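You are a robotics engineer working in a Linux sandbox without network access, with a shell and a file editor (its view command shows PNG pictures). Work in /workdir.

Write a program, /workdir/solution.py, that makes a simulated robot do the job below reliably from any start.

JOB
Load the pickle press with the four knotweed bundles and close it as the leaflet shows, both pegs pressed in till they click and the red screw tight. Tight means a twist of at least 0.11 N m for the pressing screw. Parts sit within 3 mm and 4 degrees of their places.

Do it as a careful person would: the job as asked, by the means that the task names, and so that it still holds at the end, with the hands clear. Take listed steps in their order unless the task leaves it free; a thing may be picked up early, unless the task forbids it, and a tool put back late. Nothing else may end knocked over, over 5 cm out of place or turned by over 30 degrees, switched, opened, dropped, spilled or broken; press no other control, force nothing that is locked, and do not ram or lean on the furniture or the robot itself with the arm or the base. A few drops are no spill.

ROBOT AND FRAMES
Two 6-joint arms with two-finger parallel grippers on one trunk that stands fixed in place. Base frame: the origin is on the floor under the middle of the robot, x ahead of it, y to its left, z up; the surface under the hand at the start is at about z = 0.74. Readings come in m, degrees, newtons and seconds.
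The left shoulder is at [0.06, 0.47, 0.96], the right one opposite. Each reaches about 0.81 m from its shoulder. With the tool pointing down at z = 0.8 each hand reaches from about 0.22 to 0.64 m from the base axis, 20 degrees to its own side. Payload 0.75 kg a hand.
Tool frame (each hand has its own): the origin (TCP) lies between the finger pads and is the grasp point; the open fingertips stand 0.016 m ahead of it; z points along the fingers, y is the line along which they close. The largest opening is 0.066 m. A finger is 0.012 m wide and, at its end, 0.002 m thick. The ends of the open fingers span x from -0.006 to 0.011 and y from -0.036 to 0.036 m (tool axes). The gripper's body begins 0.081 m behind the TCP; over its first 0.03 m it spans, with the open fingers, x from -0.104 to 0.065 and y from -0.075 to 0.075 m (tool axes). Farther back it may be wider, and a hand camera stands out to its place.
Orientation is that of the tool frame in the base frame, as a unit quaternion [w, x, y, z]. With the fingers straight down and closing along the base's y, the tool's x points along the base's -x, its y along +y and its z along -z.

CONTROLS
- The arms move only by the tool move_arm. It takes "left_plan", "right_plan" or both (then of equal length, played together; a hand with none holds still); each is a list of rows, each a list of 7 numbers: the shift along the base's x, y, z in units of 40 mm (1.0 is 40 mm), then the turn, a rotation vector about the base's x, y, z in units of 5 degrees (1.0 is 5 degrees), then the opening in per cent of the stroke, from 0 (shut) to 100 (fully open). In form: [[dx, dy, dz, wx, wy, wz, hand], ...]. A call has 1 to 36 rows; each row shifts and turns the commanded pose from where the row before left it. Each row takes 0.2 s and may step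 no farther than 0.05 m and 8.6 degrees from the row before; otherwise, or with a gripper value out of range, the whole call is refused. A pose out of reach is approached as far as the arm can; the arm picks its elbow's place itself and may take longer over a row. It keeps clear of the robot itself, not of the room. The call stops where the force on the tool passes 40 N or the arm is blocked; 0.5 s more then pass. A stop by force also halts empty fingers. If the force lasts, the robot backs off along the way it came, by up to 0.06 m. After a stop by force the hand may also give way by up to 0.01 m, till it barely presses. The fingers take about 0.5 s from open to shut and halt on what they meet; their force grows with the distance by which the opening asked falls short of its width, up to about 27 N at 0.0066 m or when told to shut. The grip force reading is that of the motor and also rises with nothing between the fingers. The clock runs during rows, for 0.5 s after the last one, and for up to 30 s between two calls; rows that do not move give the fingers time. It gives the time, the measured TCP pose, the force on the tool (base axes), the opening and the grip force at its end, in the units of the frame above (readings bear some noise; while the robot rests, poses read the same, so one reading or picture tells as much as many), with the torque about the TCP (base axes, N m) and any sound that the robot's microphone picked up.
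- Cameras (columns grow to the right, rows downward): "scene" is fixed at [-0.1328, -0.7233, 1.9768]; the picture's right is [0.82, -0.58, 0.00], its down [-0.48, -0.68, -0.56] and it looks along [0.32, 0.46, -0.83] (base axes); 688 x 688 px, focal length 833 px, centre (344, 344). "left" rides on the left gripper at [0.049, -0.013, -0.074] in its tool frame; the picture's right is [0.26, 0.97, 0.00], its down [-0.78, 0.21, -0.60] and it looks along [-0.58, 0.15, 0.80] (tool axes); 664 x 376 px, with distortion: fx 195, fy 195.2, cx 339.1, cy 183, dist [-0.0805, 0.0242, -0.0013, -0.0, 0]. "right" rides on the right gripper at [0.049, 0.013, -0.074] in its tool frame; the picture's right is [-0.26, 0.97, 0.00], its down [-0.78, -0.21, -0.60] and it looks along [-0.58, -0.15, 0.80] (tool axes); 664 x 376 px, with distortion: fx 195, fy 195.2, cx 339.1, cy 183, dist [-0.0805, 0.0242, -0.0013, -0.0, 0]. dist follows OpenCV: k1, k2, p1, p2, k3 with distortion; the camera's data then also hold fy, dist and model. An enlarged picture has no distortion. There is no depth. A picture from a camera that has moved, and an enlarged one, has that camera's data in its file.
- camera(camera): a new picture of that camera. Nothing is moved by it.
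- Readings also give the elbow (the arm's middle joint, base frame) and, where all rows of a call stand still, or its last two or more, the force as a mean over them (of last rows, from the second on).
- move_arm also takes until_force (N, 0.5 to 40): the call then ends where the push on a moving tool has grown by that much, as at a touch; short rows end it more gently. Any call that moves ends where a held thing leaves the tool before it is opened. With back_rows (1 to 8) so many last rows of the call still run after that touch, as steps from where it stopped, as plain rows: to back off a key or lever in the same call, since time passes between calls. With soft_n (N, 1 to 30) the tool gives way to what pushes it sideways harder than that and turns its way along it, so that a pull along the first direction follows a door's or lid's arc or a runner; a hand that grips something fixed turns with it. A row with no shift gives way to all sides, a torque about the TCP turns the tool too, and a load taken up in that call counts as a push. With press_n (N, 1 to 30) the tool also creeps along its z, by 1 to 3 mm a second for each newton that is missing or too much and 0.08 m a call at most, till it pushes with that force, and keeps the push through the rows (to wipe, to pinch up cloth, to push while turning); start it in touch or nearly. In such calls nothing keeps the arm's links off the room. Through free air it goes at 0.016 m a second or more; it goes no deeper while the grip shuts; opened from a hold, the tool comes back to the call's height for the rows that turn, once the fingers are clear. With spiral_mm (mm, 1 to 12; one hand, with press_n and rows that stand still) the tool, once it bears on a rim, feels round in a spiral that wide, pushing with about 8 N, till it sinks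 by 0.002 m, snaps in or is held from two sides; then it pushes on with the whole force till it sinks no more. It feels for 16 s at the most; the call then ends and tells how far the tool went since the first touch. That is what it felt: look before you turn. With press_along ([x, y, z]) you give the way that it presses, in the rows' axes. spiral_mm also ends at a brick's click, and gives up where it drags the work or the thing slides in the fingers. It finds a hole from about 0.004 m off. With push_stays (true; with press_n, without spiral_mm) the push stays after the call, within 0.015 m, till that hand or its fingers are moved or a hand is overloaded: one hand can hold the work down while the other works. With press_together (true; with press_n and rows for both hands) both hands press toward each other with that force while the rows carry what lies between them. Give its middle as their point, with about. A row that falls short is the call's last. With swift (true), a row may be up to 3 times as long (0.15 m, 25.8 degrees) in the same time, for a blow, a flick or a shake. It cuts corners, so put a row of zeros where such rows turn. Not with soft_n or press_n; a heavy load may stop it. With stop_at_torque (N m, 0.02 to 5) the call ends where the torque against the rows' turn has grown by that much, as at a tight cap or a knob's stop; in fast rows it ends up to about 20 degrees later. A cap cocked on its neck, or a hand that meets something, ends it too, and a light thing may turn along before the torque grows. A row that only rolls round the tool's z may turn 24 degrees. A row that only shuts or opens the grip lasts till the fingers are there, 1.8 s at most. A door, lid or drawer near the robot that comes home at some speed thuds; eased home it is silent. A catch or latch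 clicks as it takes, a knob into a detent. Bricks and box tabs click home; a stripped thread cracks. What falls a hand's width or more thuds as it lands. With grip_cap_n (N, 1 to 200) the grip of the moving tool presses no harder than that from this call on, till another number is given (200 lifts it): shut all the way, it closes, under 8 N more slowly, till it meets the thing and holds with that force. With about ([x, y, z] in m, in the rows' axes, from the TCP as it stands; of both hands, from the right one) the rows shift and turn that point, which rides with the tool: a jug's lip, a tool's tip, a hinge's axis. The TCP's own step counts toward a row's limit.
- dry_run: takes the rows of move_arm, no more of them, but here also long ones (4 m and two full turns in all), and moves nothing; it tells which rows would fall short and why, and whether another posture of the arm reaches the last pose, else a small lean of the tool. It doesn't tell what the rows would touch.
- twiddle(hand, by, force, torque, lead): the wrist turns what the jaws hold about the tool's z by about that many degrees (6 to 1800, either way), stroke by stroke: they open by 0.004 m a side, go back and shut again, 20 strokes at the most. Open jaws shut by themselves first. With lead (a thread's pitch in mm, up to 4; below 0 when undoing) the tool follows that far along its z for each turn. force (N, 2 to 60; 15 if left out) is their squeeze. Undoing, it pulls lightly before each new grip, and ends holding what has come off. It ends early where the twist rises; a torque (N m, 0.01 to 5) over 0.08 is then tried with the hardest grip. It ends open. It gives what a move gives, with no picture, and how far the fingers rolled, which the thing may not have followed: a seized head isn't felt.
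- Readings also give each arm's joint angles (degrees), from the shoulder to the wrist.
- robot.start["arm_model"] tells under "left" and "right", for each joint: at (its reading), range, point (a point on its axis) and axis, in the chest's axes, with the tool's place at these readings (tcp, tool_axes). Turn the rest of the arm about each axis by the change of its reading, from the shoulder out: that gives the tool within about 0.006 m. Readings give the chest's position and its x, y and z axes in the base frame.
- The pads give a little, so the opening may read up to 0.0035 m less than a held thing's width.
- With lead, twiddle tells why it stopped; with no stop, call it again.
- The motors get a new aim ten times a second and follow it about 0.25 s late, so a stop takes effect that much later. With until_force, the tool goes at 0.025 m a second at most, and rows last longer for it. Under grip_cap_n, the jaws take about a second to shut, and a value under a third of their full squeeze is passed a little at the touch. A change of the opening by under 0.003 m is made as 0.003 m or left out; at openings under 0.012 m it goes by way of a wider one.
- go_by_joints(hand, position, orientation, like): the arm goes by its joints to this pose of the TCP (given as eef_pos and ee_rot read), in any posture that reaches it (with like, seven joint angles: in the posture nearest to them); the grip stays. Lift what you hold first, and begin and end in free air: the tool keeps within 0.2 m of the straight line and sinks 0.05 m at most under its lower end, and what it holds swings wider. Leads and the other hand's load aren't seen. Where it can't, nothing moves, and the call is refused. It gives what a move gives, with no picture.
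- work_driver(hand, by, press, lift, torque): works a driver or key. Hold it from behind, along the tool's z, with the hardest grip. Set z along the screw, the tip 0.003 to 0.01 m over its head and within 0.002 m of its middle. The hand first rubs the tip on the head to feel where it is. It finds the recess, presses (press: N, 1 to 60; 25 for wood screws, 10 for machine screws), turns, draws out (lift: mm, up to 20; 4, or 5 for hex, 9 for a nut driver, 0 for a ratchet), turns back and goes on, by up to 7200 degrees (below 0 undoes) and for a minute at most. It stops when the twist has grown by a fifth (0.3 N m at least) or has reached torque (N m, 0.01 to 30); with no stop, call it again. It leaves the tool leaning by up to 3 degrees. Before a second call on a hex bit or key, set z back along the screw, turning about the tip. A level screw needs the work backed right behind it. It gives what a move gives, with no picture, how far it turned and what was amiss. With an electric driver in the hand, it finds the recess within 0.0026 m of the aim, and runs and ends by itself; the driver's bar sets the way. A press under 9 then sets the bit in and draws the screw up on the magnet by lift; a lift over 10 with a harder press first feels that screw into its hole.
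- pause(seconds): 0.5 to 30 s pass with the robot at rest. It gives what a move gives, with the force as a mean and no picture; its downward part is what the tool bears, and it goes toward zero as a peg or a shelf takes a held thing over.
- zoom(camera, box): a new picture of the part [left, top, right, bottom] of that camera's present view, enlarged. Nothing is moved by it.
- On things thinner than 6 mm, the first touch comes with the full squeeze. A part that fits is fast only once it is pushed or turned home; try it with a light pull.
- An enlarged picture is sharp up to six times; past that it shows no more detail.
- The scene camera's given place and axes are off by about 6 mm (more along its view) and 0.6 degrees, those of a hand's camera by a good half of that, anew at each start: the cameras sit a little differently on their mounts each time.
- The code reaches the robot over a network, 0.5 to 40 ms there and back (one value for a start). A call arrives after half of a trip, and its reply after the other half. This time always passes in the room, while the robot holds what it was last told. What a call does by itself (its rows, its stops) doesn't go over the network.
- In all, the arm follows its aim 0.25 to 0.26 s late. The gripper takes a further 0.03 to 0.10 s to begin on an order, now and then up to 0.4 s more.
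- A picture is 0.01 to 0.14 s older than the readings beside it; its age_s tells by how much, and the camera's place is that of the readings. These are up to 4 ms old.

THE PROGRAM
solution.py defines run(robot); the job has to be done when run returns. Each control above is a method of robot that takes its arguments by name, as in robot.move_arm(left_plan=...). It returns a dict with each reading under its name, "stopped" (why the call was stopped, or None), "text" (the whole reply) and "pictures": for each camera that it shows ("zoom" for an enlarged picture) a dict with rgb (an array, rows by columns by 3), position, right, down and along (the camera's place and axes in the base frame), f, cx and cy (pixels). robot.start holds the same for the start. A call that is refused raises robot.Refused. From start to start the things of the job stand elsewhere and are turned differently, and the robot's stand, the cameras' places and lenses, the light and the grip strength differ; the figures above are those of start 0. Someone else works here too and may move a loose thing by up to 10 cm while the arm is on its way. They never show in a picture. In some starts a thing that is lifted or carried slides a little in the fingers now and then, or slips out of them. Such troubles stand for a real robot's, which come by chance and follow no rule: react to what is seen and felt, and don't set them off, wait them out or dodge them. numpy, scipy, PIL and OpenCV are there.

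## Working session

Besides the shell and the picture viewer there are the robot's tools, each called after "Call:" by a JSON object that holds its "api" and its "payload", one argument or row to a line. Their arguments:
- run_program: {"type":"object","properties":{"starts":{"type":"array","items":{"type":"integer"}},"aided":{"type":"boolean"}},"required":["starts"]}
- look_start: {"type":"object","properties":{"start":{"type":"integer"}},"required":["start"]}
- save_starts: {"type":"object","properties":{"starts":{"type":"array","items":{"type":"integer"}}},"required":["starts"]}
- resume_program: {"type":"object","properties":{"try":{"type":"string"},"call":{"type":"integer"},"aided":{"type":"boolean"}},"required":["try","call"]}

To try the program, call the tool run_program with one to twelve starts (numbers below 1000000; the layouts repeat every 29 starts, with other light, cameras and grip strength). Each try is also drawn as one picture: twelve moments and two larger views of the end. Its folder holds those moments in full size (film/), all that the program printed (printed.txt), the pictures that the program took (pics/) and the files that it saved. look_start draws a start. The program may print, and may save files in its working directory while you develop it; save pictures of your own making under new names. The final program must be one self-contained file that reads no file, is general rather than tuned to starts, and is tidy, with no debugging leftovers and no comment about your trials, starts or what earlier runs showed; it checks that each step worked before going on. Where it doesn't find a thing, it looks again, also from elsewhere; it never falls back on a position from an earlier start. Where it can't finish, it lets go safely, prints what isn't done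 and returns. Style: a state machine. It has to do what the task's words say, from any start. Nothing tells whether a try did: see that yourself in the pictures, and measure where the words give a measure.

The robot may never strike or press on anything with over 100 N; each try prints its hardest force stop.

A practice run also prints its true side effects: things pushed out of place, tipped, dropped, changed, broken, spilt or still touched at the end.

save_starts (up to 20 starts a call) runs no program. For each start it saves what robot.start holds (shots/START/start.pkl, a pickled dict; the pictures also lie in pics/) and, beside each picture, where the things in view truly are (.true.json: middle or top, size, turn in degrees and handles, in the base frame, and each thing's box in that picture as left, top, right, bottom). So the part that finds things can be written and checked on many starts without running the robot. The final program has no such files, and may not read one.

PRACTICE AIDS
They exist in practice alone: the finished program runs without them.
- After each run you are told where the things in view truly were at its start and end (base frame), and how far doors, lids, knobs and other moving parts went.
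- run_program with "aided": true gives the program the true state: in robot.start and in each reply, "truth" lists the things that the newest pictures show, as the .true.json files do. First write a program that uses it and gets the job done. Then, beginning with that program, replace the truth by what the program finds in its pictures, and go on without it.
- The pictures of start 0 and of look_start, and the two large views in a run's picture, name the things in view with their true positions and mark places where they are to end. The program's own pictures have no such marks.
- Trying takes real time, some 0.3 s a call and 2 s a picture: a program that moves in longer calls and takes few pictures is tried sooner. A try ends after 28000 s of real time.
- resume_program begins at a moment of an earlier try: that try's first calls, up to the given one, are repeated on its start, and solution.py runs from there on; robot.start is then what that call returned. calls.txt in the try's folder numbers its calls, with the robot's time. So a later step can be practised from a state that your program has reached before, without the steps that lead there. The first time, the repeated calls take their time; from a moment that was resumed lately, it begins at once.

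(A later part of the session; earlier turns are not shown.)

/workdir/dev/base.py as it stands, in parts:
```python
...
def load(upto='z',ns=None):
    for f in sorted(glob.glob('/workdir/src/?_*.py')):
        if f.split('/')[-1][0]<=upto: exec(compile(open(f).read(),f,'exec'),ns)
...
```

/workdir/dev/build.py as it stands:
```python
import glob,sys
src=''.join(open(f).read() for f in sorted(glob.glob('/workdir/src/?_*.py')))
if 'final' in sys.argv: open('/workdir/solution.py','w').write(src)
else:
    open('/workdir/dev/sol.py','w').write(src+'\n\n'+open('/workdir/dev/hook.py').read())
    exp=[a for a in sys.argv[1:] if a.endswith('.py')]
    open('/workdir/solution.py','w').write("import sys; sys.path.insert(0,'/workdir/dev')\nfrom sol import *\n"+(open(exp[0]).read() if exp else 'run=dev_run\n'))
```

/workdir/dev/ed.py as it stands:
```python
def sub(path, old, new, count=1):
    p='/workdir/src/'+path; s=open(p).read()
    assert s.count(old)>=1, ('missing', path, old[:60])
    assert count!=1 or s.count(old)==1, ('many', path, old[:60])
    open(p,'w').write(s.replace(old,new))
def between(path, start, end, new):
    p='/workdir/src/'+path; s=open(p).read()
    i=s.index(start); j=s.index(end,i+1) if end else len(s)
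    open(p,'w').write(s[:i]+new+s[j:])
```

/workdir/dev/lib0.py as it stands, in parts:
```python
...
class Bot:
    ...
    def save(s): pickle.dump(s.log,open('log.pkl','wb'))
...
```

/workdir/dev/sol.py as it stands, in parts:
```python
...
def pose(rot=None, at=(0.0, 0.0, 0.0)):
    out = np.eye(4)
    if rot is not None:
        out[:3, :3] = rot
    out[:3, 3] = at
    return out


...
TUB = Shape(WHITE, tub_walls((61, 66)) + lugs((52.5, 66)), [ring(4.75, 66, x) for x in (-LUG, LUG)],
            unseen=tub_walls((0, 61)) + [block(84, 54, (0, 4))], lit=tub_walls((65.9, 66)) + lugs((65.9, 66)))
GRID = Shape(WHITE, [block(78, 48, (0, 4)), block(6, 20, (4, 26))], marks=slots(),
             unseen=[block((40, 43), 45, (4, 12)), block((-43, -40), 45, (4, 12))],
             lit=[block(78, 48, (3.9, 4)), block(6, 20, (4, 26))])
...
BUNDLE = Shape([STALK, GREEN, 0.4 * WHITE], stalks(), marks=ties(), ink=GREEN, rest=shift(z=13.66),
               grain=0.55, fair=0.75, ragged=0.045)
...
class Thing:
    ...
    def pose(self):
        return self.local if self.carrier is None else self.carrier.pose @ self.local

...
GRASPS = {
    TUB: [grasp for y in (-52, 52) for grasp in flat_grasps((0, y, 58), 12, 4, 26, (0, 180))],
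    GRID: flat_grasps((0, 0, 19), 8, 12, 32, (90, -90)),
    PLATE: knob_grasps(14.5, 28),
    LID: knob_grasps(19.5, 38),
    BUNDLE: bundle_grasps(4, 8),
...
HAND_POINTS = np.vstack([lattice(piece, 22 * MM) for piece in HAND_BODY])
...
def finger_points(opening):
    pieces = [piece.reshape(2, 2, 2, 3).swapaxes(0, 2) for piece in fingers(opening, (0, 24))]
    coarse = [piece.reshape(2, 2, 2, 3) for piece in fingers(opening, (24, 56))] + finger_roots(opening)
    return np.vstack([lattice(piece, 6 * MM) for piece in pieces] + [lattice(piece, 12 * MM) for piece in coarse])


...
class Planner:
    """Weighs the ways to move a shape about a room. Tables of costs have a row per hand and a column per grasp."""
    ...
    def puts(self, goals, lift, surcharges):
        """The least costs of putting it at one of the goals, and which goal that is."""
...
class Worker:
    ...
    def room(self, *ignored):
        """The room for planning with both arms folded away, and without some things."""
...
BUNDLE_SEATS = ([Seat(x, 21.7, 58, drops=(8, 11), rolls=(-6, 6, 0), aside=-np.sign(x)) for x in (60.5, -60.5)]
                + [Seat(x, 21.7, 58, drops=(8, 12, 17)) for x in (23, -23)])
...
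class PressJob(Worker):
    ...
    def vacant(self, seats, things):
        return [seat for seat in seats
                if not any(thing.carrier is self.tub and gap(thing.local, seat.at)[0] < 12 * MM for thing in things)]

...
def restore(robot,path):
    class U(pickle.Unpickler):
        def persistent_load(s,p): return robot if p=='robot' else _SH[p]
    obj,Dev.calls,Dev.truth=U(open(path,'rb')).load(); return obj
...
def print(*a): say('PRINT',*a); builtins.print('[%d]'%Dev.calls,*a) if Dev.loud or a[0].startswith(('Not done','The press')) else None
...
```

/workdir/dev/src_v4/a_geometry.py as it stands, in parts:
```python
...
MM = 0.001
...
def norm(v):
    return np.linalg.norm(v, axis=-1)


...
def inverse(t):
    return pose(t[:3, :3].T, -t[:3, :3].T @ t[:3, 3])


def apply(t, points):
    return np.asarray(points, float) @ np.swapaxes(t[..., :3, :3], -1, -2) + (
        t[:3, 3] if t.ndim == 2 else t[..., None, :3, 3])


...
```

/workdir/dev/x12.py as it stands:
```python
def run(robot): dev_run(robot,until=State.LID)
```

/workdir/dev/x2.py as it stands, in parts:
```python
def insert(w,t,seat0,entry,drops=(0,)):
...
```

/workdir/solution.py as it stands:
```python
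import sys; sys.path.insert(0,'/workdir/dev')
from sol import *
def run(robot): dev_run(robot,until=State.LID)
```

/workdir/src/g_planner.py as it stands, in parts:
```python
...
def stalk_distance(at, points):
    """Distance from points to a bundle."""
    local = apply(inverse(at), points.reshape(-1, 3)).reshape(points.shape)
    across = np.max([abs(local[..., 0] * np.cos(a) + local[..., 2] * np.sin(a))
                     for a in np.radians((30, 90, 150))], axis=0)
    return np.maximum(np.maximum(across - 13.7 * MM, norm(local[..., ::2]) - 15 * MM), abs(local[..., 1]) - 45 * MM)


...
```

```bash
cd /workdir; cat src/a_geometry.py; sed -n 1,202p src/b_shapes.py
```

```text
from contextlib import suppress
from copy import copy
from enum import Enum
from functools import cached_property, lru_cache

import cv2
import numpy as np
from scipy.spatial.transform import Rotation

MM = 0.001
X, Y, UP = np.eye(3)


# ---------------------------------------------------------------- poses

def norm(v):
    return np.linalg.norm(v, axis=-1)


def unit(v):
    v = np.asarray(v, float)
    return v / np.maximum(norm(v), 1e-12)[..., None]


def turn(vector):
    """Rotation matrix of a rotation vector in radians."""
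    return cv2.Rodrigues(np.asarray(vector, float).reshape(3, 1))[0]


def turn_vector(rot):
    return Rotation.from_matrix(rot).as_rotvec()


def pose(rot=None, at=(0.0, 0.0, 0.0)):
    out = np.eye(4)
    if rot is not None:
        out[:3, :3] = rot
    out[:3, 3] = at
    return out


def shift(x=0.0, y=0.0, z=0.0):
    """The pose that only shifts, by so many millimetres."""
    return pose(at=np.array([x, y, z]) * MM)


def spin(axis, degrees):
    """The pose that only turns."""
    return pose(turn(unit(axis) * np.radians(degrees)))


def moved(t, by):
    out = np.array(t)
    out[..., :3, 3] += by
    return out


def turned(t, axis, degrees):
    """A pose turned about its own origin, round an axis of the outer frame."""
    return pose(spin(axis, degrees)[:3, :3] @ t[:3, :3], t[:3, 3])


def nudged(t, twist):
    """A pose shifted by twist[:3] and turned about its own origin by twist[3:]."""
    return pose(turn(twist[3:]) @ t[:3, :3], t[:3, 3] + twist[:3])


def twist_to(a, b):
    """The twist that nudges pose a to pose b."""
    return np.r_[b[:3, 3] - a[:3, 3], turn_vector(b[:3, :3] @ a[:3, :3].T)]


def inverse(t):
    return pose(t[:3, :3].T, -t[:3, :3].T @ t[:3, 3])


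def apply(t, points):
    return np.asarray(points, float) @ np.swapaxes(t[..., :3, :3], -1, -2) + (
        t[:3, 3] if t.ndim == 2 else t[..., None, :3, 3])


def yaw_of(t):
    return np.degrees(np.arctan2(t[1, 0], t[0, 0]))


def angle_between(a, b):
    return np.degrees(np.arccos(np.clip((unit(a) * unit(b)).sum(-1), -1.0, 1.0)))


def align(a, b):
    """The smallest rotation that takes direction a to direction b."""
    return spin(np.cross(a, b) + 1e-12, angle_between(a, b))[:3, :3]


def gap(a, b):
    """Distance (m) and angle (degrees) between two poses."""
    twist = twist_to(a, b)
    return norm(twist[:3]), np.degrees(norm(twist[3:]))


def blend(a, b, share):
    return nudged(a, share * twist_to(a, b))


def spread(along, about, axes=None):
    """Covariance of a twist, from deviations in mm along and in degrees about three axes."""
    sigma = np.r_[np.broadcast_to(along, 3) * MM, np.radians(np.broadcast_to(about, 3))]
    frame = np.kron(np.eye(2), np.eye(3) if axes is None else axes[:3, :3])
    return frame @ np.diag(sigma ** 2) @ frame.T


def box_distance(at, boxes, points):
    """Distance from each point to the nearest of some boxes (low and high corners in the frame at)."""
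    local = (np.asarray(points, np.float32) - np.float32(at[:3, 3])) @ np.float32(at[:3, :3])
    nearest = np.inf
    for low, high in np.float32(boxes):
        beyond = np.maximum(low - local, local - high)
        nearest = np.minimum(nearest, norm(np.maximum(beyond, 0)) + np.minimum(beyond.max(-1), 0))
    return nearest


# ---------------------------------------------------------------- shapes (sizes in mm)

TABLE = 0.74
BOARD_TOP = TABLE + 8 * MM
WHITE, GREEN, RED, STALK, WOOD = np.array(
    [(1 / 3, 1 / 3, 1 / 3), (-1, 1, 0), (0.5, -0.5, 0), (0.1, 0.7, -0.8), (0.7, -0.5, -0.7)])


def block(x, y, z):
    """Corners of a box. A single number stands for the range from minus to plus that."""
    x, y, z = [(-side, side) if np.isscalar(side) else side for side in (x, y, z)]
    return np.array([[a, b, c] for a in x for b in y for c in z]) * MM


def ring(radius, z, x=0.0, y=0.0, corners=36):
    angle = np.arange(corners) * 2 * np.pi / corners
    return np.column_stack([x + radius * np.cos(angle), y + radius * np.sin(angle),
                            np.full(corners, z)]) * MM


def rod(radius, z, x=0.0, y=0.0, corners=36):
    return np.vstack([ring(radius, end, x, y, corners) for end in z])


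def bevelled_rod(radius, z, bevel):
    return np.vstack([rod(radius - bevel, z), rod(radius, (z[0] + bevel, z[1] - bevel))])


def rounded(halves, radius):
    """A box with rounded edges."""
    ways = unit([way for way in np.ndindex(3, 3, 3) if any(way)])
    octant = np.subtract(halves, radius) + radius * ways
    return np.vstack([octant * signs for signs in block(1, 1, 1)])


def lattice(piece, spacing):
    """Points on the surface of a piece with eight corners in the order that block gives them."""
    corners = piece.reshape(2, 2, 2, 3)
    counts = [int(norm(np.diff(corners, axis=axis)).max() / spacing) + 2 for axis in range(3)]
    shares = np.stack(np.meshgrid(*[np.linspace(0, 1, count) for count in counts]), -1).reshape(-1, 3)
    shares = shares[((shares == 0) | (shares == 1)).any(1)]
    weights = np.stack([1 - shares, shares], 1)
    return np.einsum("ni,nj,nk,ijkd->nd", weights[..., 0], weights[..., 1], weights[..., 2], corners)


class Shape:
    """What a kind of thing looks like and what room it takes.

    tones: weights of the log colours in which it stands out from its surroundings
    glance: the tones by which it is first sought, if not just the first of these
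    solids: convex pieces whose union gives its outline; holes: dark rings on its upper faces
    marks: further edges on it, each as a point, a way along it and the way it faces; ink: the tone that falls there
    rest: its pose when it lies on a surface at height 0; period: yaw after which it looks the same
    unseen: pieces that take room but show no outline; grain: the finest detail worth a pixel
    lit: the pieces that show instead where only the upper faces catch the light
    fair: the share of its outline that lies on edges in a fair picture
    ragged: by what share one of its kind may look bigger or smaller than another
    """

    def __init__(self, tones, solids, holes=(), marks=np.zeros((0, 3, 3)), ink=WHITE, rest=np.eye(4), period=180,
                 unseen=(), grain=0.2, lit=None, fair=0.88, glance=None, ragged=0.0):
        self.tones, self.solids, self.holes, self.marks, self.ink = np.atleast_2d(tones), solids, holes, marks, ink
        self.glance = self.tones[:1] if glance is None else glance
        self.guises = [self] if lit is None else [Shape(tones, lit, holes, marks), self]
        self.rest, self.period, self.grain, self.fair, self.ragged = rest, period, grain * MM, fair, ragged
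        self.boxes = np.array([[piece.min(0), piece.max(0)] for piece in [*solids, *unseen]])
        self.opaque = self.boxes[:len(solids)]
        self.points = np.vstack(solids)
        self.radius = norm(self.points).max()
        self.bounds = block(*np.array([self.points.min(0), self.points.max(0)]).T / MM)

    @cached_property
    def blocks(self):
        return [block(*box.T / MM) for box in self.boxes]

    @cached_property
    def skin(self):
        """Points all over the room that it takes."""
        return np.vstack([lattice(piece, 15 * MM) for piece in self.blocks])

    @cached_property
    def brims(self):
        """Close-set points along the upper edges of its pieces."""
        return np.vstack([np.linspace(piece[a], piece[b], int(norm(piece[a] - piece[b]) / (3 * MM)) + 2)
                          for piece in self.blocks for a, b in ((1, 3), (3, 7), (7, 5), (5, 1))])


LUG = 96


def tub_walls(z):
    return [block(84, (50, 54), z), block(84, (-54, -50), z),
            block((80, 84), 54, z), block((-84, -80), 54, z)]


def lugs(z):
    return [block((84, 108), 16, z), block((-108, -84), 16, z)]


def stalks():
    """Six stalks in a hexagon round a core, lying along y."""
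    outer = [rod(4.93, (-43, 43), 10 * np.cos(a), 10 * np.sin(a), 12) for a in np.radians(range(0, 360, 60))]
    return [apply(spin(X, 90), piece) for piece in outer + [rod(9, (-41, 41), corners=6)]]


def ties():
    """Both edges of the two strings round a bundle."""
    faces = [turn(np.radians(degrees) * Y) for degrees in range(0, 360, 60)]
    return np.array([np.array([np.array([x, y + 1.5 * side, 14.2]) * MM, side * X, UP]) @ face
                     for face in faces for y in (-24, 24) for side in (-1, 1) for x in (-5.4, -1.8, 1.8, 5.4)])


def slots():
    """The edges of the grid's slots. Each counts only from the side from which it hides the wall under it."""
    marks = []
    for x in (np.arange(-9, 9) + 0.5) * 8.39:
        for y, half in [(-30.5, 11.5), (30.5, 11.5)] + [(0, 13)] * int(abs(x) > 15):
            spots = [(side * X, (1.7 * side, along)) for side in (-1, 1) for along in (-5, 5)]
            spots += [(side * Y, (0, half * side)) for side in (-1, 1)]
            marks += [(np.r_[x + dx, y + dy, 4] * MM, np.cross(out, UP), unit(out + 0.45 * UP))
                      for out, (dx, dy) in spots if abs(abs(x) - 41.5) > 6]
    return np.array(marks)


def knob_top():
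    return np.array([(point, unit(np.cross(UP, point)), UP) for point in ring(14, 21, corners=20)])


TUB = Shape(WHITE, tub_walls((61, 66)) + lugs((52.5, 66)), [ring(4.75, 66, x) for x in (-LUG, LUG)],
            unseen=tub_walls((0, 61)) + [block(84, 54, (0, 4))], lit=tub_walls((65.9, 66)) + lugs((65.9, 66)))
GRID = Shape(WHITE, [block(78, 48, (0, 4)), block(6, 20, (4, 26))], marks=slots(),
             unseen=[block((40, 43), 45, (4, 12)), block((-43, -40), 45, (4, 12))],
             lit=[block(78, 48, (3.9, 4)), block(6, 20, (4, 26))])
PLATE = Shape(WHITE, [block(78, 48, (0, 4.5)), rod(14, (4.5, 21))], marks=knob_top(),
              lit=[block(78, 48, (4.4, 4.5)), rod(14, (4.5, 21))])
LID = Shape(GREEN, [block(84, 54, (5.5, 10)), block(108, 16, (5.5, 10)), rod(19, (10, 26))],
            [ring(5.1, 10, x) for x in (-LUG, LUG)] + [ring(8.2, 26)])
LID_SEAT = shift(z=60.5)
LIDDED_TUB = Shape(GREEN, [apply(LID_SEAT, piece) for piece in LID.solids],
                   [apply(LID_SEAT, hole) for hole in LID.holes], unseen=[block(84, 54, (0, 66))] + lugs((52.5, 66)))
BUNDLE = Shape([STALK, GREEN, 0.4 * WHITE], stalks(), marks=ties(), ink=GREEN, rest=shift(z=13.66),
               grain=0.55, fair=0.75, ragged=0.045)
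PEG = Shape([WHITE, GREEN, -0.4 * WHITE],
            [bevelled_rod(10.05, (-7.5, 7.5), 0.6), bevelled_rod(4.45, (-23.3, -6), 1.1)],
            rest=shift(z=10) @ spin(X, 90), period=360, grain=0.25, fair=0.75, glance=[3 * WHITE, -1.5 * WHITE])
SCREW = Shape(RED, [bevelled_rod(12.8, (-9, 9), 0.6), rounded((28, 7, 7.9), 3.8) + 0.6 * MM * UP,
                    bevelled_rod(7.2, (-39.6, -7), 1.3)],
              rest=shift(z=13) @ spin(X, 90), period=360, grain=0.4, fair=0.8)
BUNDLE_BOARD = Shape(WOOD, [block(125, 110, (0, 8))], grain=0.8, fair=0.8)
SOCKETS = ((-82, 9.5, 4.8, 23), (-26, 9.5, 4.8, 23), (57, 14, 8.3, 28))
PRESS_BOARD = Shape(WOOD, [block(160, 115, (0, 8))], [ring(bore, top, 123, y) for y, _, bore, top in SOCKETS],
                    period=360, unseen=[rod(radius, (8, top), 123, y) for y, radius, _, top in SOCKETS],
                    grain=0.8, fair=0.8)
BOARDS = (BUNDLE_BOARD, PRESS_BOARD)
LEAFLET = Shape(WHITE, [block(210, (0, 303), (-2, 0))], rest=spin(X, 61), period=360,
                unseen=[block(200, (0, 290), (-170, 0))], grain=1.5, fair=0.8)
ROBOT_BODY = Shape(WHITE, [block((-400, 178), 650, (700, 820))]
                   + [block((-40, 160), (y - 100, y + 100), (820, 1030)) for y in (-470, 470)])
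LIMB = Shape(-WHITE, [block((-40, 340), 42, 42)])
NEXT_TABLE = Shape(WHITE, [block((-200, 500), (-1200, -645), (0, 280))])


def fingers(width, backs=(0, 64), margin=0.0):
    """The two fingers in the tool frame at an opening (m), between two distances from their tips."""
    pieces = []
    for side in (1, -1):
        corners = []
        for back in (backs[0] - margin, backs[1]):
            inner = width / 2 / MM
            for x in (-2.1 - 0.32 * back - margin, 7.7 + 0.218 * back + margin):
                for y in (inner + 0.083 * back - margin, inner + 1.64 + 0.4 * back + margin):
                    corners.append([x, side * y, 16 - back])
        pieces.append(np.array(corners) * MM)
    return pieces


def finger_distance(points, width):
    """Distance from points in the tool frame to the fingers at an opening, or a little less."""
    x, side, back = points[..., 0], abs(points[..., 1]) - width / 2, 16 * MM - points[..., 2]
    return np.max([(side - 1.64 * MM - 0.4 * back) / 1.08, 0.083 * back - side, x - 7.7 * MM - 0.218 * back,
                   -x - 2.1 * MM - 0.32 * back, -back, back - 64 * MM], axis=0)


def finger_roots(width):
    inner = width / 2 / MM
    return [block(27, (side * (inner + 1), side * (inner + 25)), (-85, -47)) for side in (1, -1)]


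HAND_BODY = [block(24, 75, (-125, -81)), block((-104, 65), 30, (-111, -81)),
             block((-135, 65), 36, (-160, -111)), block(45, 45, (-230, -160))]


@lru_cache(maxsize=64)
def hand_shape(width):
    stretches = [fingers(width, backs) for backs in ((0, 12), (12, 28), (28, 46), (46, 64))]
    return Shape(-WHITE, HAND_BODY + finger_roots(width) + sum(stretches, []))


def grown(piece, margin):
    return piece + margin * np.sign(np.round(piece - piece.mean(0), 6))
```

```bash
cd /workdir; python3 dev/build.py dev/x12.py; cat > dev/t19.py <<'E'
import sys; sys.path.insert(0,'/workdir/dev'); import os; os.chdir('/tmp')
from sol import *
import cProfile,pstats,time
job,_=restore(None,'/workdir/runs/051_start3/ck_BUNDLES_256.pkl'); seat=job.vacant(BUNDLE_SEATS,job.bundles)[0]
builtins.print(len(finger_points(0.03)),len(HAND_POINTS),len(TUB.brims),len(GRID.brims),len(GRASPS[BUNDLE]),len(seat.poses))
P=Planner(job.room(),job.hands,GRASPS[BUNDLE])
pr=cProfile.Profile(); pr.enable(); c,ch=P.puts(job.tub.pose@seat.poses,83,seat.surcharges); pr.disable()
pstats.Stats(pr).sort_stats('cumtime').print_stats(14)
np.save('/tmp/c0.npy',c)
E
python3 dev/t19.py 2>&1 | cut -c1-150
```

```text
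456 496 1092 358 130 6
         1147006 function calls in 6.457 seconds

   Ordered by: cumulative time
   List reduced from 167 to 14 due to restriction <14>

   ncalls  tottime  percall  cumtime  percall filename:lineno(function)
        1    0.002    0.002    6.457    6.457 /workdir/dev/sol.py:1483(puts)
      260    0.007    0.000    6.447    0.025 /workdir/dev/sol.py:1443(cheapest)
      440    0.005    0.000    6.437    0.015 /workdir/dev/sol.py:1490(<lambda>)
      440    0.001    0.000    6.433    0.015 /workdir/dev/sol.py:1488(<lambda>)
      440    0.002    0.000    6.432    0.015 /workdir/dev/sol.py:1470(place_cost)
      440    0.007    0.000    6.429    0.015 /workdir/dev/sol.py:1430(place_cost)
      880    0.154    0.000    6.384    0.007 /workdir/dev/sol.py:1391(clearance)
     1760    0.615    0.000    5.934    0.003 /workdir/dev/sol.py:1370(distance)
    10310    1.135    0.000    3.987    0.000 /workdir/dev/sol.py:112(box_distance)
   164426    3.440    0.000    3.440    0.000 {method 'reduce' of 'numpy.ufunc' objects}
    85272    0.077    0.000    2.153    0.000 /workdir/dev/sol.py:16(norm)
    40932    0.019    0.000    1.826    0.000 {method 'max' of 'numpy.ndarray' objects}
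```

```bash
cd /workdir; cat > dev/e5.py <<'E'
from ed import *
sub('a_geometry.py','''    return np.linalg.norm(v, axis=-1)''','''    return np.sqrt(np.einsum("...i,...i", v, v))''')
between('a_geometry.py','''    local = (np.asarray(points, np.float32)''','''    return nearest''','''    offsets = np.asarray(points, np.float32) - np.float32(at[:3, 3])
    local = np.float32(at[:3, :3].T) @ offsets.reshape(-1, 3).T
    nearest = np.inf
    for low, high in np.float32(boxes)[..., None]:
        beyond = np.maximum(low - local, local - high)
        nearest = np.minimum(nearest, np.sqrt((np.maximum(beyond, 0) ** 2).sum(0)) + np.minimum(beyond.max(0), 0))
''')
E
cat dev/ed.py; cd dev; python3 e5.py; cd ..; sed -n 110,122p src/a_geometry.py
```

```text
def sub(path, old, new, count=1):
    p='/workdir/src/'+path; s=open(p).read()
    assert s.count(old)>=1, ('missing', path, old[:60])
    assert count!=1 or s.count(old)==1, ('many', path, old[:60])
    open(p,'w').write(s.replace(old,new))
def between(path, start, end, new):
    p='/workdir/src/'+path; s=open(p).read()
    i=s.index(start); j=s.index(end,i+1) if end else len(s)
    open(p,'w').write(s[:i]+new+s[j:])


def box_distance(at, boxes, points):
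    """Distance from each point to the nearest of some boxes (low and high corners in the frame at)."""
    offsets = np.asarray(points, np.float32) - np.float32(at[:3, 3])
    local = np.float32(at[:3, :3].T) @ offsets.reshape(-1, 3).T
    nearest = np.inf
    for low, high in np.float32(boxes)[..., None]:
        beyond = np.maximum(low - local, local - high)
        nearest = np.minimum(nearest, np.sqrt((np.maximum(beyond, 0) ** 2).sum(0)) + np.minimum(beyond.max(0), 0))
    return nearest
```

```bash
cd /workdir; python3 - <<'E'
import sys; sys.path.insert(0,'dev')
from ed import *
sub('a_geometry.py','''    return nearest''','''    return nearest.reshape(offsets.shape[:-1])''')
sub('g_planner.py','''    local = apply(inverse(at), points.reshape(-1, 3)).reshape(points.shape)
    across = np.max([abs(local[..., 0] * np.cos(a) + local[..., 2] * np.sin(a))
                     for a in np.radians((30, 90, 150))], axis=0)
    return np.maximum(np.maximum(across - 13.7 * MM, norm(local[..., ::2]) - 15 * MM), abs(local[..., 1]) - 45 * MM)''','''    x, y, z = abs(apply(inverse(at), points)).T
    return np.max([np.maximum(0.866 * x + 0.5 * z, z) - 13.7 * MM, np.hypot(x, z) - 15 * MM, y - 45 * MM], axis=0)''')
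E
python3 dev/build.py dev/x12.py; cp /tmp/c0.npy /tmp/c00.npy; python3 dev/t19.py 2>&1 | cut -c1-150; python3 -c "
import numpy as np
a,b=np.load('/tmp/c0.npy'),np.load('/tmp/c00.npy'); m=np.isfinite(a); print((m==np.isfinite(b)).all(),abs(a[m]-b[m]).max())"
```

```text
456 496 1092 358 130 6
         850816 function calls in 2.902 seconds

   Ordered by: cumulative time
   List reduced from 164 to 14 due to restriction <14>

   ncalls  tottime  percall  cumtime  percall filename:lineno(function)
        1    0.002    0.002    2.902    2.902 /workdir/dev/sol.py:1482(puts)
      260    0.006    0.000    2.895    0.011 /workdir/dev/sol.py:1442(cheapest)
      440    0.001    0.000    2.886    0.007 /workdir/dev/sol.py:1489(<lambda>)
      440    0.001    0.000    2.885    0.007 /workdir/dev/sol.py:1487(<lambda>)
      440    0.002    0.000    2.884    0.007 /workdir/dev/sol.py:1469(place_cost)
      440    0.006    0.000    2.882    0.007 /workdir/dev/sol.py:1429(place_cost)
      880    0.141    0.000    2.840    0.003 /workdir/dev/sol.py:1390(clearance)
     1760    0.561    0.000    2.445    0.001 /workdir/dev/sol.py:1369(distance)
    10310    0.842    0.000    1.096    0.000 /workdir/dev/sol.py:112(box_distance)
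    42318    0.175    0.000    0.675    0.000 /workdir/dev/sol.py:16(norm)
    42342    0.462    0.000    0.462    0.000 {built-in method numpy._core._multiarray_umath.c_einsum}
   120012    0.264    0.000    0.264    0.000 {method 'reduce' of 'numpy.ufunc' objects}
    40870    0.018    0.000    0.122    0.000 {method 'sum' of 'numpy.ndarray' objects}


True 5.9048593952226724e-05
```

```bash
cd /workdir; python3 dev/build.py; tail -30 solution.py; cat dev/brief.sh; cat dev/fn.sh
```

```text
import sys; sys.path.insert(0,'/workdir/dev')
from sol import *
run=dev_run
#!/bin/bash
# brief.sh RUN [pattern]
grep -E "${2:-STATE|PRINT|STOP|REACH|CRASH|REVIEW|STANDS|CLICK|EFFORTS|TOOK|END}" /workdir/runs/$1/dev.txt | sed 's/Trying to [^:]*: //' | cut -c1-${3:-150}
rng () 
{ 
    awk -F'[][ ]' -v a=$2 -v b=$3 '$2>=a && $2<=b' runs/$1/dev.txt | grep -E "${4:-.}" | cut -c1-${5:-150}
}
```

Call:
{"api": "run_program", "payload": {
  "starts": [3,6,8,10],
  "aided": true
}}

```text
start 3: the program ran to its end; ended at 864 s after 626 calls; force stops 0; side effects: none; picture: runs/052_start3/film.png
truly, at the start (base frame, m): pickle press tub middle [0.464, 0.107, 0.773], turned 6.0 degrees; drain grid middle [0.47, 0.318, 0.761], turned -94.0 degrees; knotweed bundle middle [0.329, 0.24, 0.754], turned 157.0 degrees; knotweed bundle middle [0.433, 0.493, 0.762], turned -2.0 degrees; knotweed bundle middle [0.487, 0.489, 0.762], turned 1.0 degrees; knotweed bundle middle [0.587, 0.434, 0.759], turned 66.0 degrees; pressing plate middle [0.476, -0.034, 0.758], turned 2.0 degrees; pickle press lid middle [0.479, -0.154, 0.761], turned 2.0 degrees; locking peg middle [0.318, -0.257, 0.75], turned 142.0 degrees; locking peg middle [0.488, -0.246, 0.758],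 turned -48.0 degrees; pressing screw middle [0.599, -0.35, 0.753], turned 112.0 degrees; pickle press board middle [0.479, -0.138, 0.754], turned -88.0 degrees; knotweed bundle board middle [0.46, 0.428, 0.744], turned -90.0 degrees; pickle press leaflet middle [0.724, 0.159, 0.873], turned -92.0 degrees
truly, at the end (base frame, m): pickle press tub middle [0.465, 0.108, 0.773], turned 6.0 degrees; drain grid middle [0.465, 0.107, 0.757], turned 6.0 degrees; knotweed bundle middle [0.403, 0.102, 0.762], turned -172.0 degrees; knotweed bundle middle [0.442, 0.105, 0.762], turned 6.0 degrees; knotweed bundle middle [0.487, 0.111, 0.762], turned -175.0 degrees; knotweed bundle middle [0.527, 0.113, 0.762], turned 5.0 degrees; pressing plate middle [0.465, 0.107, 0.786], turned 6.0 degrees; pickle press lid middle [0.479, -0.1, 0.761], turned -58.0 degrees; locking peg middle [0.318, -0.257, 0.75], turned 142.0 degrees; locking peg middle [0.489, -0.245, 0.758], turned 21.0 degrees; pressing screw middle [0.599, -0.35, 0.753], turned 112.0 degrees
[626] Not done: put the lid on; press both pegs in till they click; put the screw into the lid; tighten the screw

start 6: the program ran to its end; ended at 1221 s after 830 calls; force stops 0; side effects: none; picture: runs/052_start6/film.png
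truly, at the start (base frame, m): pickle press tub middle [0.486, 0.07, 0.773], turned -89.0 degrees; drain grid middle [0.46, 0.266, 0.761], turned 0.0 degrees; knotweed bundle middle [0.365, 0.474, 0.759], turned -5.0 degrees; knotweed bundle middle [0.433, 0.393, 0.762], turned -2.0 degrees; knotweed bundle middle [0.487, 0.389, 0.762], turned 1.0 degrees; knotweed bundle middle [0.62, 0.484, 0.754], turned -38.0 degrees; pressing plate middle [0.447, -0.13, 0.758], turned -3.0 degrees; pickle press lid middle [0.44, -0.25, 0.761], turned -3.0 degrees; locking peg middle [0.408, -0.466, 0.75], turned 27.0 degrees; locking peg middle [0.477, -0.376, 0.758], turned 66.0 degrees; pressing screw middle [0.314, -0.37, 0.757], turned 53.0 degrees; pickle press board middle [0.441, -0.234, 0.754], turned -93.0 degrees; knotweed bundle board middle [0.46, 0.328, 0.744], turned -90.0 degrees; pickle press leaflet middle [0.728, 0.059, 0.873], turned -93.0 degrees
truly, at the end (base frame, m): pickle press tub middle [0.363, 0.074, 0.773], turned -80.0 degrees; drain grid middle [0.362, 0.073, 0.757], turned -80.0 degrees; knotweed bundle middle [0.352, 0.133, 0.762], turned -80.0 degrees; knotweed bundle middle [0.373, 0.012, 0.762], turned 100.0 degrees; knotweed bundle middle [0.359, 0.096, 0.762], turned 101.0 degrees; knotweed bundle middle [0.366, 0.052, 0.762], turned 102.0 degrees; pressing plate middle [0.364, 0.073, 0.786], turned -81.0 degrees; pickle press lid middle [0.363, 0.074, 0.813], turned -80.0 degrees; locking peg middle [0.346, 0.168, 0.811], turned -130.0 degrees; locking peg middle [0.379, -0.02, 0.811], turned -68.0 degrees; pressing screw middle [0.363, 0.074, 0.821], turned 124.0 degrees; pickle press board middle [0.441, -0.233, 0.754], turned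 -93.0 degrees
[830] The press is loaded and closed, both pegs have clicked and the screw is tight.

start 8: the program ran to its end; ended at 291 s after 190 calls; force stops 0; side effects: pickle grid is still touched; picture: runs/052_start8/film.png
truly, at the start (base frame, m): pickle press tub middle [0.483, 0.029, 0.773], turned -10.0 degrees; drain grid middle [0.51, 0.216, 0.761], turned 0.0 degrees; knotweed bundle middle [0.474, 0.462, 0.754], turned -86.0 degrees; knotweed bundle middle [0.483, 0.343, 0.762], turned -2.0 degrees; knotweed bundle middle [0.537, 0.339, 0.762], turned 1.0 degrees; knotweed bundle middle [0.74, 0.381, 0.754], turned -158.0 degrees; pressing plate middle [0.511, -0.149, 0.758], turned -6.0 degrees; pickle press lid middle [0.5, -0.269, 0.761], turned -6.0 degrees; locking peg middle [0.486, -0.475, 0.75], turned -179.0 degrees; locking peg middle [0.361, -0.472, 0.75], turned -3.0 degrees; pressing screw middle [0.606, -0.518, 0.753], turned 135.0 degrees; pickle press board middle [0.501, -0.253, 0.754], turned -96.0 degrees; knotweed bundle board middle [0.51, 0.278, 0.744], turned -90.0 degrees
truly, at the end (base frame, m): pickle press tub middle [0.446, 0.04, 0.773], turned -41.0 degrees; drain grid middle [0.502, 0.255, 0.785], turned -1.0 degrees; knotweed bundle middle [0.474, 0.462, 0.754], turned -86.0 degrees; knotweed bundle middle [0.485, 0.341, 0.762], turned -2.0 degrees; knotweed bundle middle [0.539, 0.339, 0.762], turned -1.0 degrees; knotweed bundle middle [0.74, 0.381, 0.754], turned -158.0 degrees; pressing plate middle [0.511, -0.149, 0.758], turned -6.0 degrees; pickle press lid middle [0.5, -0.269, 0.761], turned -6.0 degrees; locking peg middle [0.486, -0.475, 0.75], turned -179.0 degrees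; locking peg middle [0.361, -0.472, 0.75], turned -3.0 degrees; pressing screw middle [0.606, -0.518, 0.753], turned 135.0 degrees; knotweed bundle board middle [0.51, 0.278, 0.744], turned -90.0 degrees; pickle press leaflet middle [0.783, 0.026, 0.873], turned -92.0 degrees
[190] Not done: put the grid into the tub; lay the four bundles on the grid; put the plate on the bundles; put the lid on; press both pegs in till they click; put the screw into the lid; tighten the screw

start 10: the program ran to its end; ended at 665 s after 483 calls; force stops 0; side effects: none; picture: runs/052_start10/film.png
truly, at the start (base frame, m): pickle press tub middle [0.458, -0.007, 0.773], turned -175.0 degrees; drain grid middle [0.461, 0.217, 0.761], turned -2.0 degrees; knotweed bundle middle [0.384, 0.342, 0.762], turned 0.0 degrees; knotweed bundle middle [0.438, 0.345, 0.762], turned -4.0 degrees; knotweed bundle middle [0.492, 0.339, 0.762], turned -1.0 degrees; knotweed bundle middle [0.611, 0.324, 0.754], turned -10.0 degrees; pressing plate middle [0.411, -0.163, 0.758], turned 4.0 degrees; pickle press lid middle [0.419, -0.283, 0.761], turned 4.0 degrees; locking peg middle [0.335, -0.518, 0.75], turned 83.0 degrees; locking peg middle [0.638, -0.266, 0.75], turned -149.0 degrees; pressing screw middle [0.411, -0.449, 0.753], turned 82.0 degrees; pickle press board middle [0.418, -0.267, 0.754], turned -86.0 degrees; knotweed bundle board middle [0.463, 0.279, 0.744], turned -92.0 degrees; pickle press leaflet middle [0.725, 0.01, 0.873], turned -90.0 degrees
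truly, at the end (base frame, m): pickle press tub middle [0.415, 0.071, 0.773], turned 177.0 degrees; drain grid middle [0.414, 0.072, 0.757], turned -3.0 degrees; knotweed bundle middle [0.477, 0.068, 0.762], turned 177.0 degrees; knotweed bundle middle [0.352, 0.077, 0.762], turned -3.0 degrees; knotweed bundle middle [0.438, 0.071, 0.762], turned -4.0 degrees; knotweed bundle middle [0.392, 0.077, 0.762], turned -3.0 degrees; pressing plate middle [0.411, -0.163, 0.758], turned 4.0 degrees; pickle press lid middle [0.419, -0.283, 0.761], turned 4.0 degrees; locking peg middle [0.335, -0.518, 0.75], turned 83.0 degrees; locking peg middle [0.638, -0.266, 0.75], turned -149.0 degrees; pressing screw middle [0.411, -0.449, 0.753], turned 82.0 degrees; pickle press board middle [0.418, -0.267, 0.754], turned -86.0 degrees
[483] Not done: lay the four bundles on the grid; put the plate on the bundles; put the lid on; press both pegs in till they click; put the screw into the lid; tighten the screw
```

```bash
cd /workdir; for s in 3 8 10; do echo == $s; dev/brief.sh 052_start$s 'PRINT|STOP|CRASH' 140; done; echo == 6;  dev/brief.sh 052_start6 'PRINT|STOP|CRASH|FINAL|CLICK|TWIST' 200
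```

```text
== 3
[480 619] PRINT the right arm was held back: something is in its way
[503 662] PRINT the right arm was held back: something is in its way
[510 675] PRINT the right arm was held back: something is in its way
[518 677] PRINT the tub is not where it was
[585 791] PRINT the right arm was held back: something is in its way
[606 824] PRINT the right arm was held back: something is in its way
[614 829] PRINT the tub is not where it was
[626 864] PRINT Not done: put the lid on; press both pegs in till they click; put the screw into the lid; tighten the screw
== 8
[114 154] PRINT the left arm was held back: something is in its way
[146 196] PRINT the grid caught on the tub
[153 214] PRINT the left arm was held back: something is in its way
[159 233] PRINT the left arm was held back: something is in its way
[164 241] PRINT the left arm was held back: something is in its way
[170 259] PRINT the left arm was held back: something is in its way
[175 267] PRINT the left arm was held back: something is in its way
[190 291] PRINT Not done: put the grid into the tub; lay the four bundles on the grid; put the plate on the bundles; put the lid on; press b
== 10
[313 433] PRINT the bundle caught on the tub
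[432 560] PRINT the bundle does not sit in its place
[439 576] PRINT no hand can straighten the bundle
[444 584] PRINT no hand can straighten the bundle
[449 592] PRINT no hand can straighten the bundle
[457 611] PRINT no hand can bring the bundle to its place
[465 628] PRINT no hand can bring the bundle to its place
[481 657] PRINT the fingers met something on the way to the bundle
[483 666] PRINT Not done: lay the four bundles on the grid; put the plate on the bundles; put the lid on; press both pegs in till they click
== 6
[613 858] CLICK True
[688 966] CLICK True
[784 1112] TWIST False [-54.  41.  62.   3.  71. 100.] M [-0.16 -0.21  0.02] F [-0.8  1.6  6.6]
[792 1132] TWIST False [-54.  40.  63.   3.  69.  99.] M [-0.25 -0.19  0.02] F [-1.3  1.8  8.6]
[800 1152] TWIST False [-54.  40.  64.   4.  68.  98.] M [-0.1  -0.11  0.03] F [-0.9  2.3  8.4]
[808 1172] TWIST False [-54.  40.  64.   4.  68.  97.] M [-0.16 -0.08  0.07] F [-1.   0.6  8.5]
[816 1192] TWIST False [-54.  40.  65.   4.  67.  96.] M [-0.07 -0.05  0.01] F [-0.9  2.1  8.3]
[823 1212] STOP stopped in row 36 (left hand): the torque grew by the amount asked; the commanded pose is now the measured one
[825 1214] TWIST True [-54.  40.  65.   4.  67.  94.] M [-0.16 -0.11 -0.01] F [-1.2  1.8  7.4]
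[830 1221] PRINT The press is loaded and closed, both pegs have clicked and the screw is tight.
[830 1221] FINAL G(-0.8 1.2 4 y0 t0) B(60.0 0.6 22 y0 t0) B(-62.8 0.9 22 y0 t0) B(22.4 0.1 22 y1 t0) B(-22.2 0.9 22 y2 t0) P(-1.2 -0.8 36 y-1 t0) L(0.0 0.0 60 y0 t0) p(95.5 0.4 79 y-50 t2) p(-95.4 0.6
```

```bash
cd /workdir; . dev/fn.sh; rng 052_start8 60 160 . 190 | head -70
```

```text
[62 63] cands [0.49 0.48 0.23 0.22 0.21 0.21 0.21 0.2 ] t 121
[63 63]  measure right peg span 11/20 match 0.96 mk 0.00 shown 1.00 surp 1.5 [ 3.7  2.6 -9.6  0.2  1.8  2.7] err [-19.3 -21.4  -9.6] yaw 88.6
[63 63] examine peg 0.21 [ 0.34 -0.5   0.75]
[63 63] FOUND right peg [ 0.35 -0.49  0.75] err [-14.6 -22.4  -0. ] yaw 88.6
[63 63] STATE TUB t 122 cpu 46
[63 63] EFFORTS 117.7 62.7 [0.45 0.04] 139.0 now [0.48 0.03] 170.0 44
[63 63] direct 1.3
[64 72] travel right [ 0.09 -0.24  1.  ] q [ 82. 102. 113.   0.  79.   2.] bias [-0.1  0.1 -2.9 -1.  -0.   0. ]
[65 74] grip left 26.0 -> 26.0 0.1
[66 79] travel left [ 0.41 -0.01  0.9 ] q [-58.  35.  45.  14.  69. -52.] bias [0. 0. 0. 0. 0. 0.]
[67 79]  measure left tub span 50/11 match 0.99 mk 1.00 shown 0.82 surp 0.8 [ 2.8  4.4 -3.1  0.   1.   1.8] err [-2.6  6.9 -3.1] yaw 2.1
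[68 81] travel left [0.48 0.09 0.84] q [-46.  37.  61.  12.  54. -44.] bias [-1.3 -0.4  1.8 -0.  -1.  -1.6]
[70 85] settle left lag [-0.4  0.  -1.6] trim [-0.2 -0.  -1.2  0.7  0.4 -0.5]
[71 85]  measure left tub span 7/2 match 0.97 mk 0.00 shown 0.38 surp 0.5 [-0.3 -0.5  0.5  0.1  0.1  0.2] err [-0.7  3.9  0.5] yaw 0.7
[72 88] settle left lag [ 0.  -0.6 -0.4] trim [-0.2 -0.  -1.2  0.7  0.4 -0.5]
[73 89] line left [491.5  84.6 802.7] lag [ 0.7 -0.3 -0.1] F [-5.3  5.8  1.4] w 26.0
[74 89]  measure left tub span 6/1 match 0.83 mk 0.00 shown 0.38 surp 0.4 [-0.3  0.2  0.1  0.1  0.  -0.1] err [-0.9  4.5  0.1] yaw 0.3
[74 89]   refit tub match 0.83 surp 0.4 [-0.3  0.2  0.1  0.1  0.  -0.1] err [-0.9  4.5  0.1] yaw 0.3
[75 92] grip left 0.0 -> 3.6 25.8
[76 94] line left [489.7  87.8 815.4] lag [ 3.  -3.3 12. ] F [ 1.  -0.7 -6.3] w 3.6
[77 94]  measure left tub span 4/5 match 0.87 mk 0.00 shown 0.23 surp 0.9 [ 0.1  0.  -0.8  0.7 -0.3 -0.5] err [ 0.4  4.7 -0.7] yaw -0.2
[77 94] inhand left True [-0.3  0.1  0.7 -0.5 -0.1  0.7]
[77 94] TOOK tub left yaw lean roll 180 -18 0 cost 1.3
[77 94] direct 0.6
[78 96] travel left [0.48 0.08 0.83] q [-42.  37.  62.  -1.  49.  -3.] bias [-0.9  0.   1.1 -0.2 -1.1 -1.7]
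[79 96]  measure left tub span 4/2 match 0.89 mk 0.00 shown 0.23 surp 0.4 [ 0.  -0.  -0.1  0.3 -0.1 -0.1] err [-1.   2.8  0.1] yaw -0.5
[79 96] inhand left True [ 0.   0.   0.  -0.2  0.1  0.1]
[81 101] settle left lag [-0.1  0.2 -0.2] trim [-0.3  0.3 -1.1  1.1 -0.3 -1.7]
[82 101]  measure left tub span 4/2 match 0.90 mk 0.00 shown 0.23 surp 0.4 [ 0.1 -0.  -0.2  0.1 -0.1 -0.1] err [-0.5  3.   0.2] yaw -0.9
[82 101] inhand left True [ 0.   0.1  0.1 -0.3  0.1  0.2]
[83 102] line left [480.2  84.8 809.9] lag [ 0.8 -0.1  0.4] F [-2.   1.8 -0.1] w 3.6
[84 104] line left [480.5  84.7 806.4] lag [ 0.5  0.  -0.1] F [-1.  -0.2  0.5] w 3.6
[85 106] line left [480.9  82.8 803. ] lag [ 0.1  1.9 -0.7] F [ 1.4 -1.9  1.2] w 3.7
[86 107] line left [481.1  82.5 802.5] lag [-0.1  2.2 -3.2] F [-0.3 -0.2  6.6] w 3.7
[86 107] lowered 0.2
[87 109] grip left 26.0 -> 25.7 0.1
[88 111] line left [472.2  90.2 844.7] lag [-1.1  2.4  0.3] F [ 5.9 -5.5 -3. ] w 25.7
[89 114] travel left [0.38 0.04 0.84] q [-55.  46.  75.   4.  43. -19.] bias [-0.9  0.   0.9 -0.2 -1.1 -1.7]
[90 114]  measure left tub span 12/12 match 0.95 mk 1.00 shown 0.78 surp 0.7 [ 0.3  1.8 -1.  -0.1  0.3  0.4] err [ 0.4  3.9 -1. ] yaw 0.2
[90 114] STATE GRID t 156 cpu 54
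[90 114] direct 3.5
[91 115] grip left 32.0 -> 31.6 0.2
[92 121] travel left [0.56 0.28 0.87] q [ -19.   38.   53.   -7.   73. -110.] bias [-1.2 -0.4  1.5 -0.2 -1.2 -1.8]
[93 121]  measure left grid span 22/4 match 0.96 mk 0.96 shown 0.86 surp 0.9 [-1.9 -3.2  2.5 -0.2 -0.2 -0.1] err [-1.7  1.1  2.5] yaw -0.2
[94 123] travel left [0.51 0.23 0.82] q [ -26.   40.   68.   -8.   59. -114.] bias [ 0.8  2.1 -0.7  0.  -1.1 -1.7]
[96 128] settle left lag [-0.3  0.6 -0.9] trim [ 0.3 -0.3 -1.2 -1.1  0.4  1. ]
[97 128]  measure left grid span 6/2 match 0.97 mk 0.96 shown 0.74 surp 0.5 [ 0.4  0.8 -0.3  0.1 -0.1  0.1] err [ 0.5  4.7 -0.3] yaw 0.0
[98 130] settle left lag [ 0.4 -0.   0.2] trim [ 0.3 -0.3 -1.2 -1.1  0.4  1. ]
[99 132] line left [510.2 223.7 774. ] lag [-0.1 -0.   0.5] F [-3.1  1.3  1.2] w 31.6
[100 132]  measure left grid span 3/1 match 0.97 mk 0.94 shown 0.67 surp 0.5 [-0.1  0.1 -0.3  0.   0.1  0.1] err [-0.   4.  -0.2] yaw 0.0
[101 133] grip left 0.0 -> 11.1 25.9
[102 135] line left [508.7 223.8 793.6] lag [ 1.7 -0.3  5.6] F [-0.8  0.8 -5.3] w 11.1
[103 135]  measure left grid span 3/5 match 0.98 mk 0.97 shown 0.60 surp 0.4 [-0.2  0.2 -0.1  0.  -0.1 -0.3] err [ 0.1  4.3 -0.7] yaw -0.1
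[103 135] inhand left True [-0.1  0.1 -0.4  0.1 -0.   0.3]
[103 135] TOOK grid left yaw lean roll 90 9 0 cost 3.5
[103 135] direct 3.0
[104 140] travel right [ 0.36 -0.01  0.91] q [ 64.  57.  91. -57.  25.  78.] bias [-0.1  0.1 -2.9 -1.  -0.   0. ]
[105 140]  measure right tub span 47/12 match 0.97 mk 1.00 shown 1.00 surp 1.8 [-15.1  18.    6.3   2.2  -0.7   1.6] err [-14.6  22.    6.1] yaw 1.8
[105 140] WATCHER right
[106 143] travel left [0.45 0.05 0.87] q [-44.  26.  32. -10.  84. -94.] bias [-2.2  3.1 -0.3 -0.  -1.1 -1.8]
[108 147] settle left lag [ 1.3 -0.3  3.4] trim [ 0.2 -0.4 -2.2 -0.7  1.1  0.3]
[109 147]  measure right tub span 6/2 match 0.99 mk 1.00 shown 0.53 surp 0.5 [ 0.3  0.4 -0.1  0.1 -0.1 -0. ] err [-2.2  6.7 -0.2] yaw 0.0
[110 147]  measure right grid span 15/4 match 0.84 mk 0.95 shown 0.88 surp 0.5 [-0.2  0.3 -0.2 -0.6  0.2  0.5] err [-2.1  7.9 -0.8] yaw -0.6
[110 147] inhand right True [-0.   0.   0.   0.1  0.5 -0.1]
[111 147]  measure left tub span 8/2 match 1.00 mk 1.00 shown 0.10 surp 0.6 [ 0.9  1.  -0.3  0.1 -0.   0. ] err [-1.5  7.3 -0.4] yaw 0.1
[112 147]  measure left grid span 4/2 match 0.97 mk 0.97 shown 0.60 surp 0.9 [-0.4 -0.6 -0.4  0.  -0.1 -0.2] err [-2.7  7.   0.2] yaw -1.0
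[112 147] inhand left True [ 0.1 -0.   0.2  0.   0.3  0. ]
[112 147] SIGHT grid [ 1.9  1.8 82.8] yaw 0.1 tilt 0.9 TRUE [ 0.9  2.1 82. ] yaw 1 tilt 1
[114 154] PRINT Trying to put the grid into the tub: the left arm was held back: something is in its way
[115 156] line left [444.6  51.7 852.6] lag [ 0.9 -0.4  4.3] F [ 1.5 -2.7 -3.1] w 11.1
```

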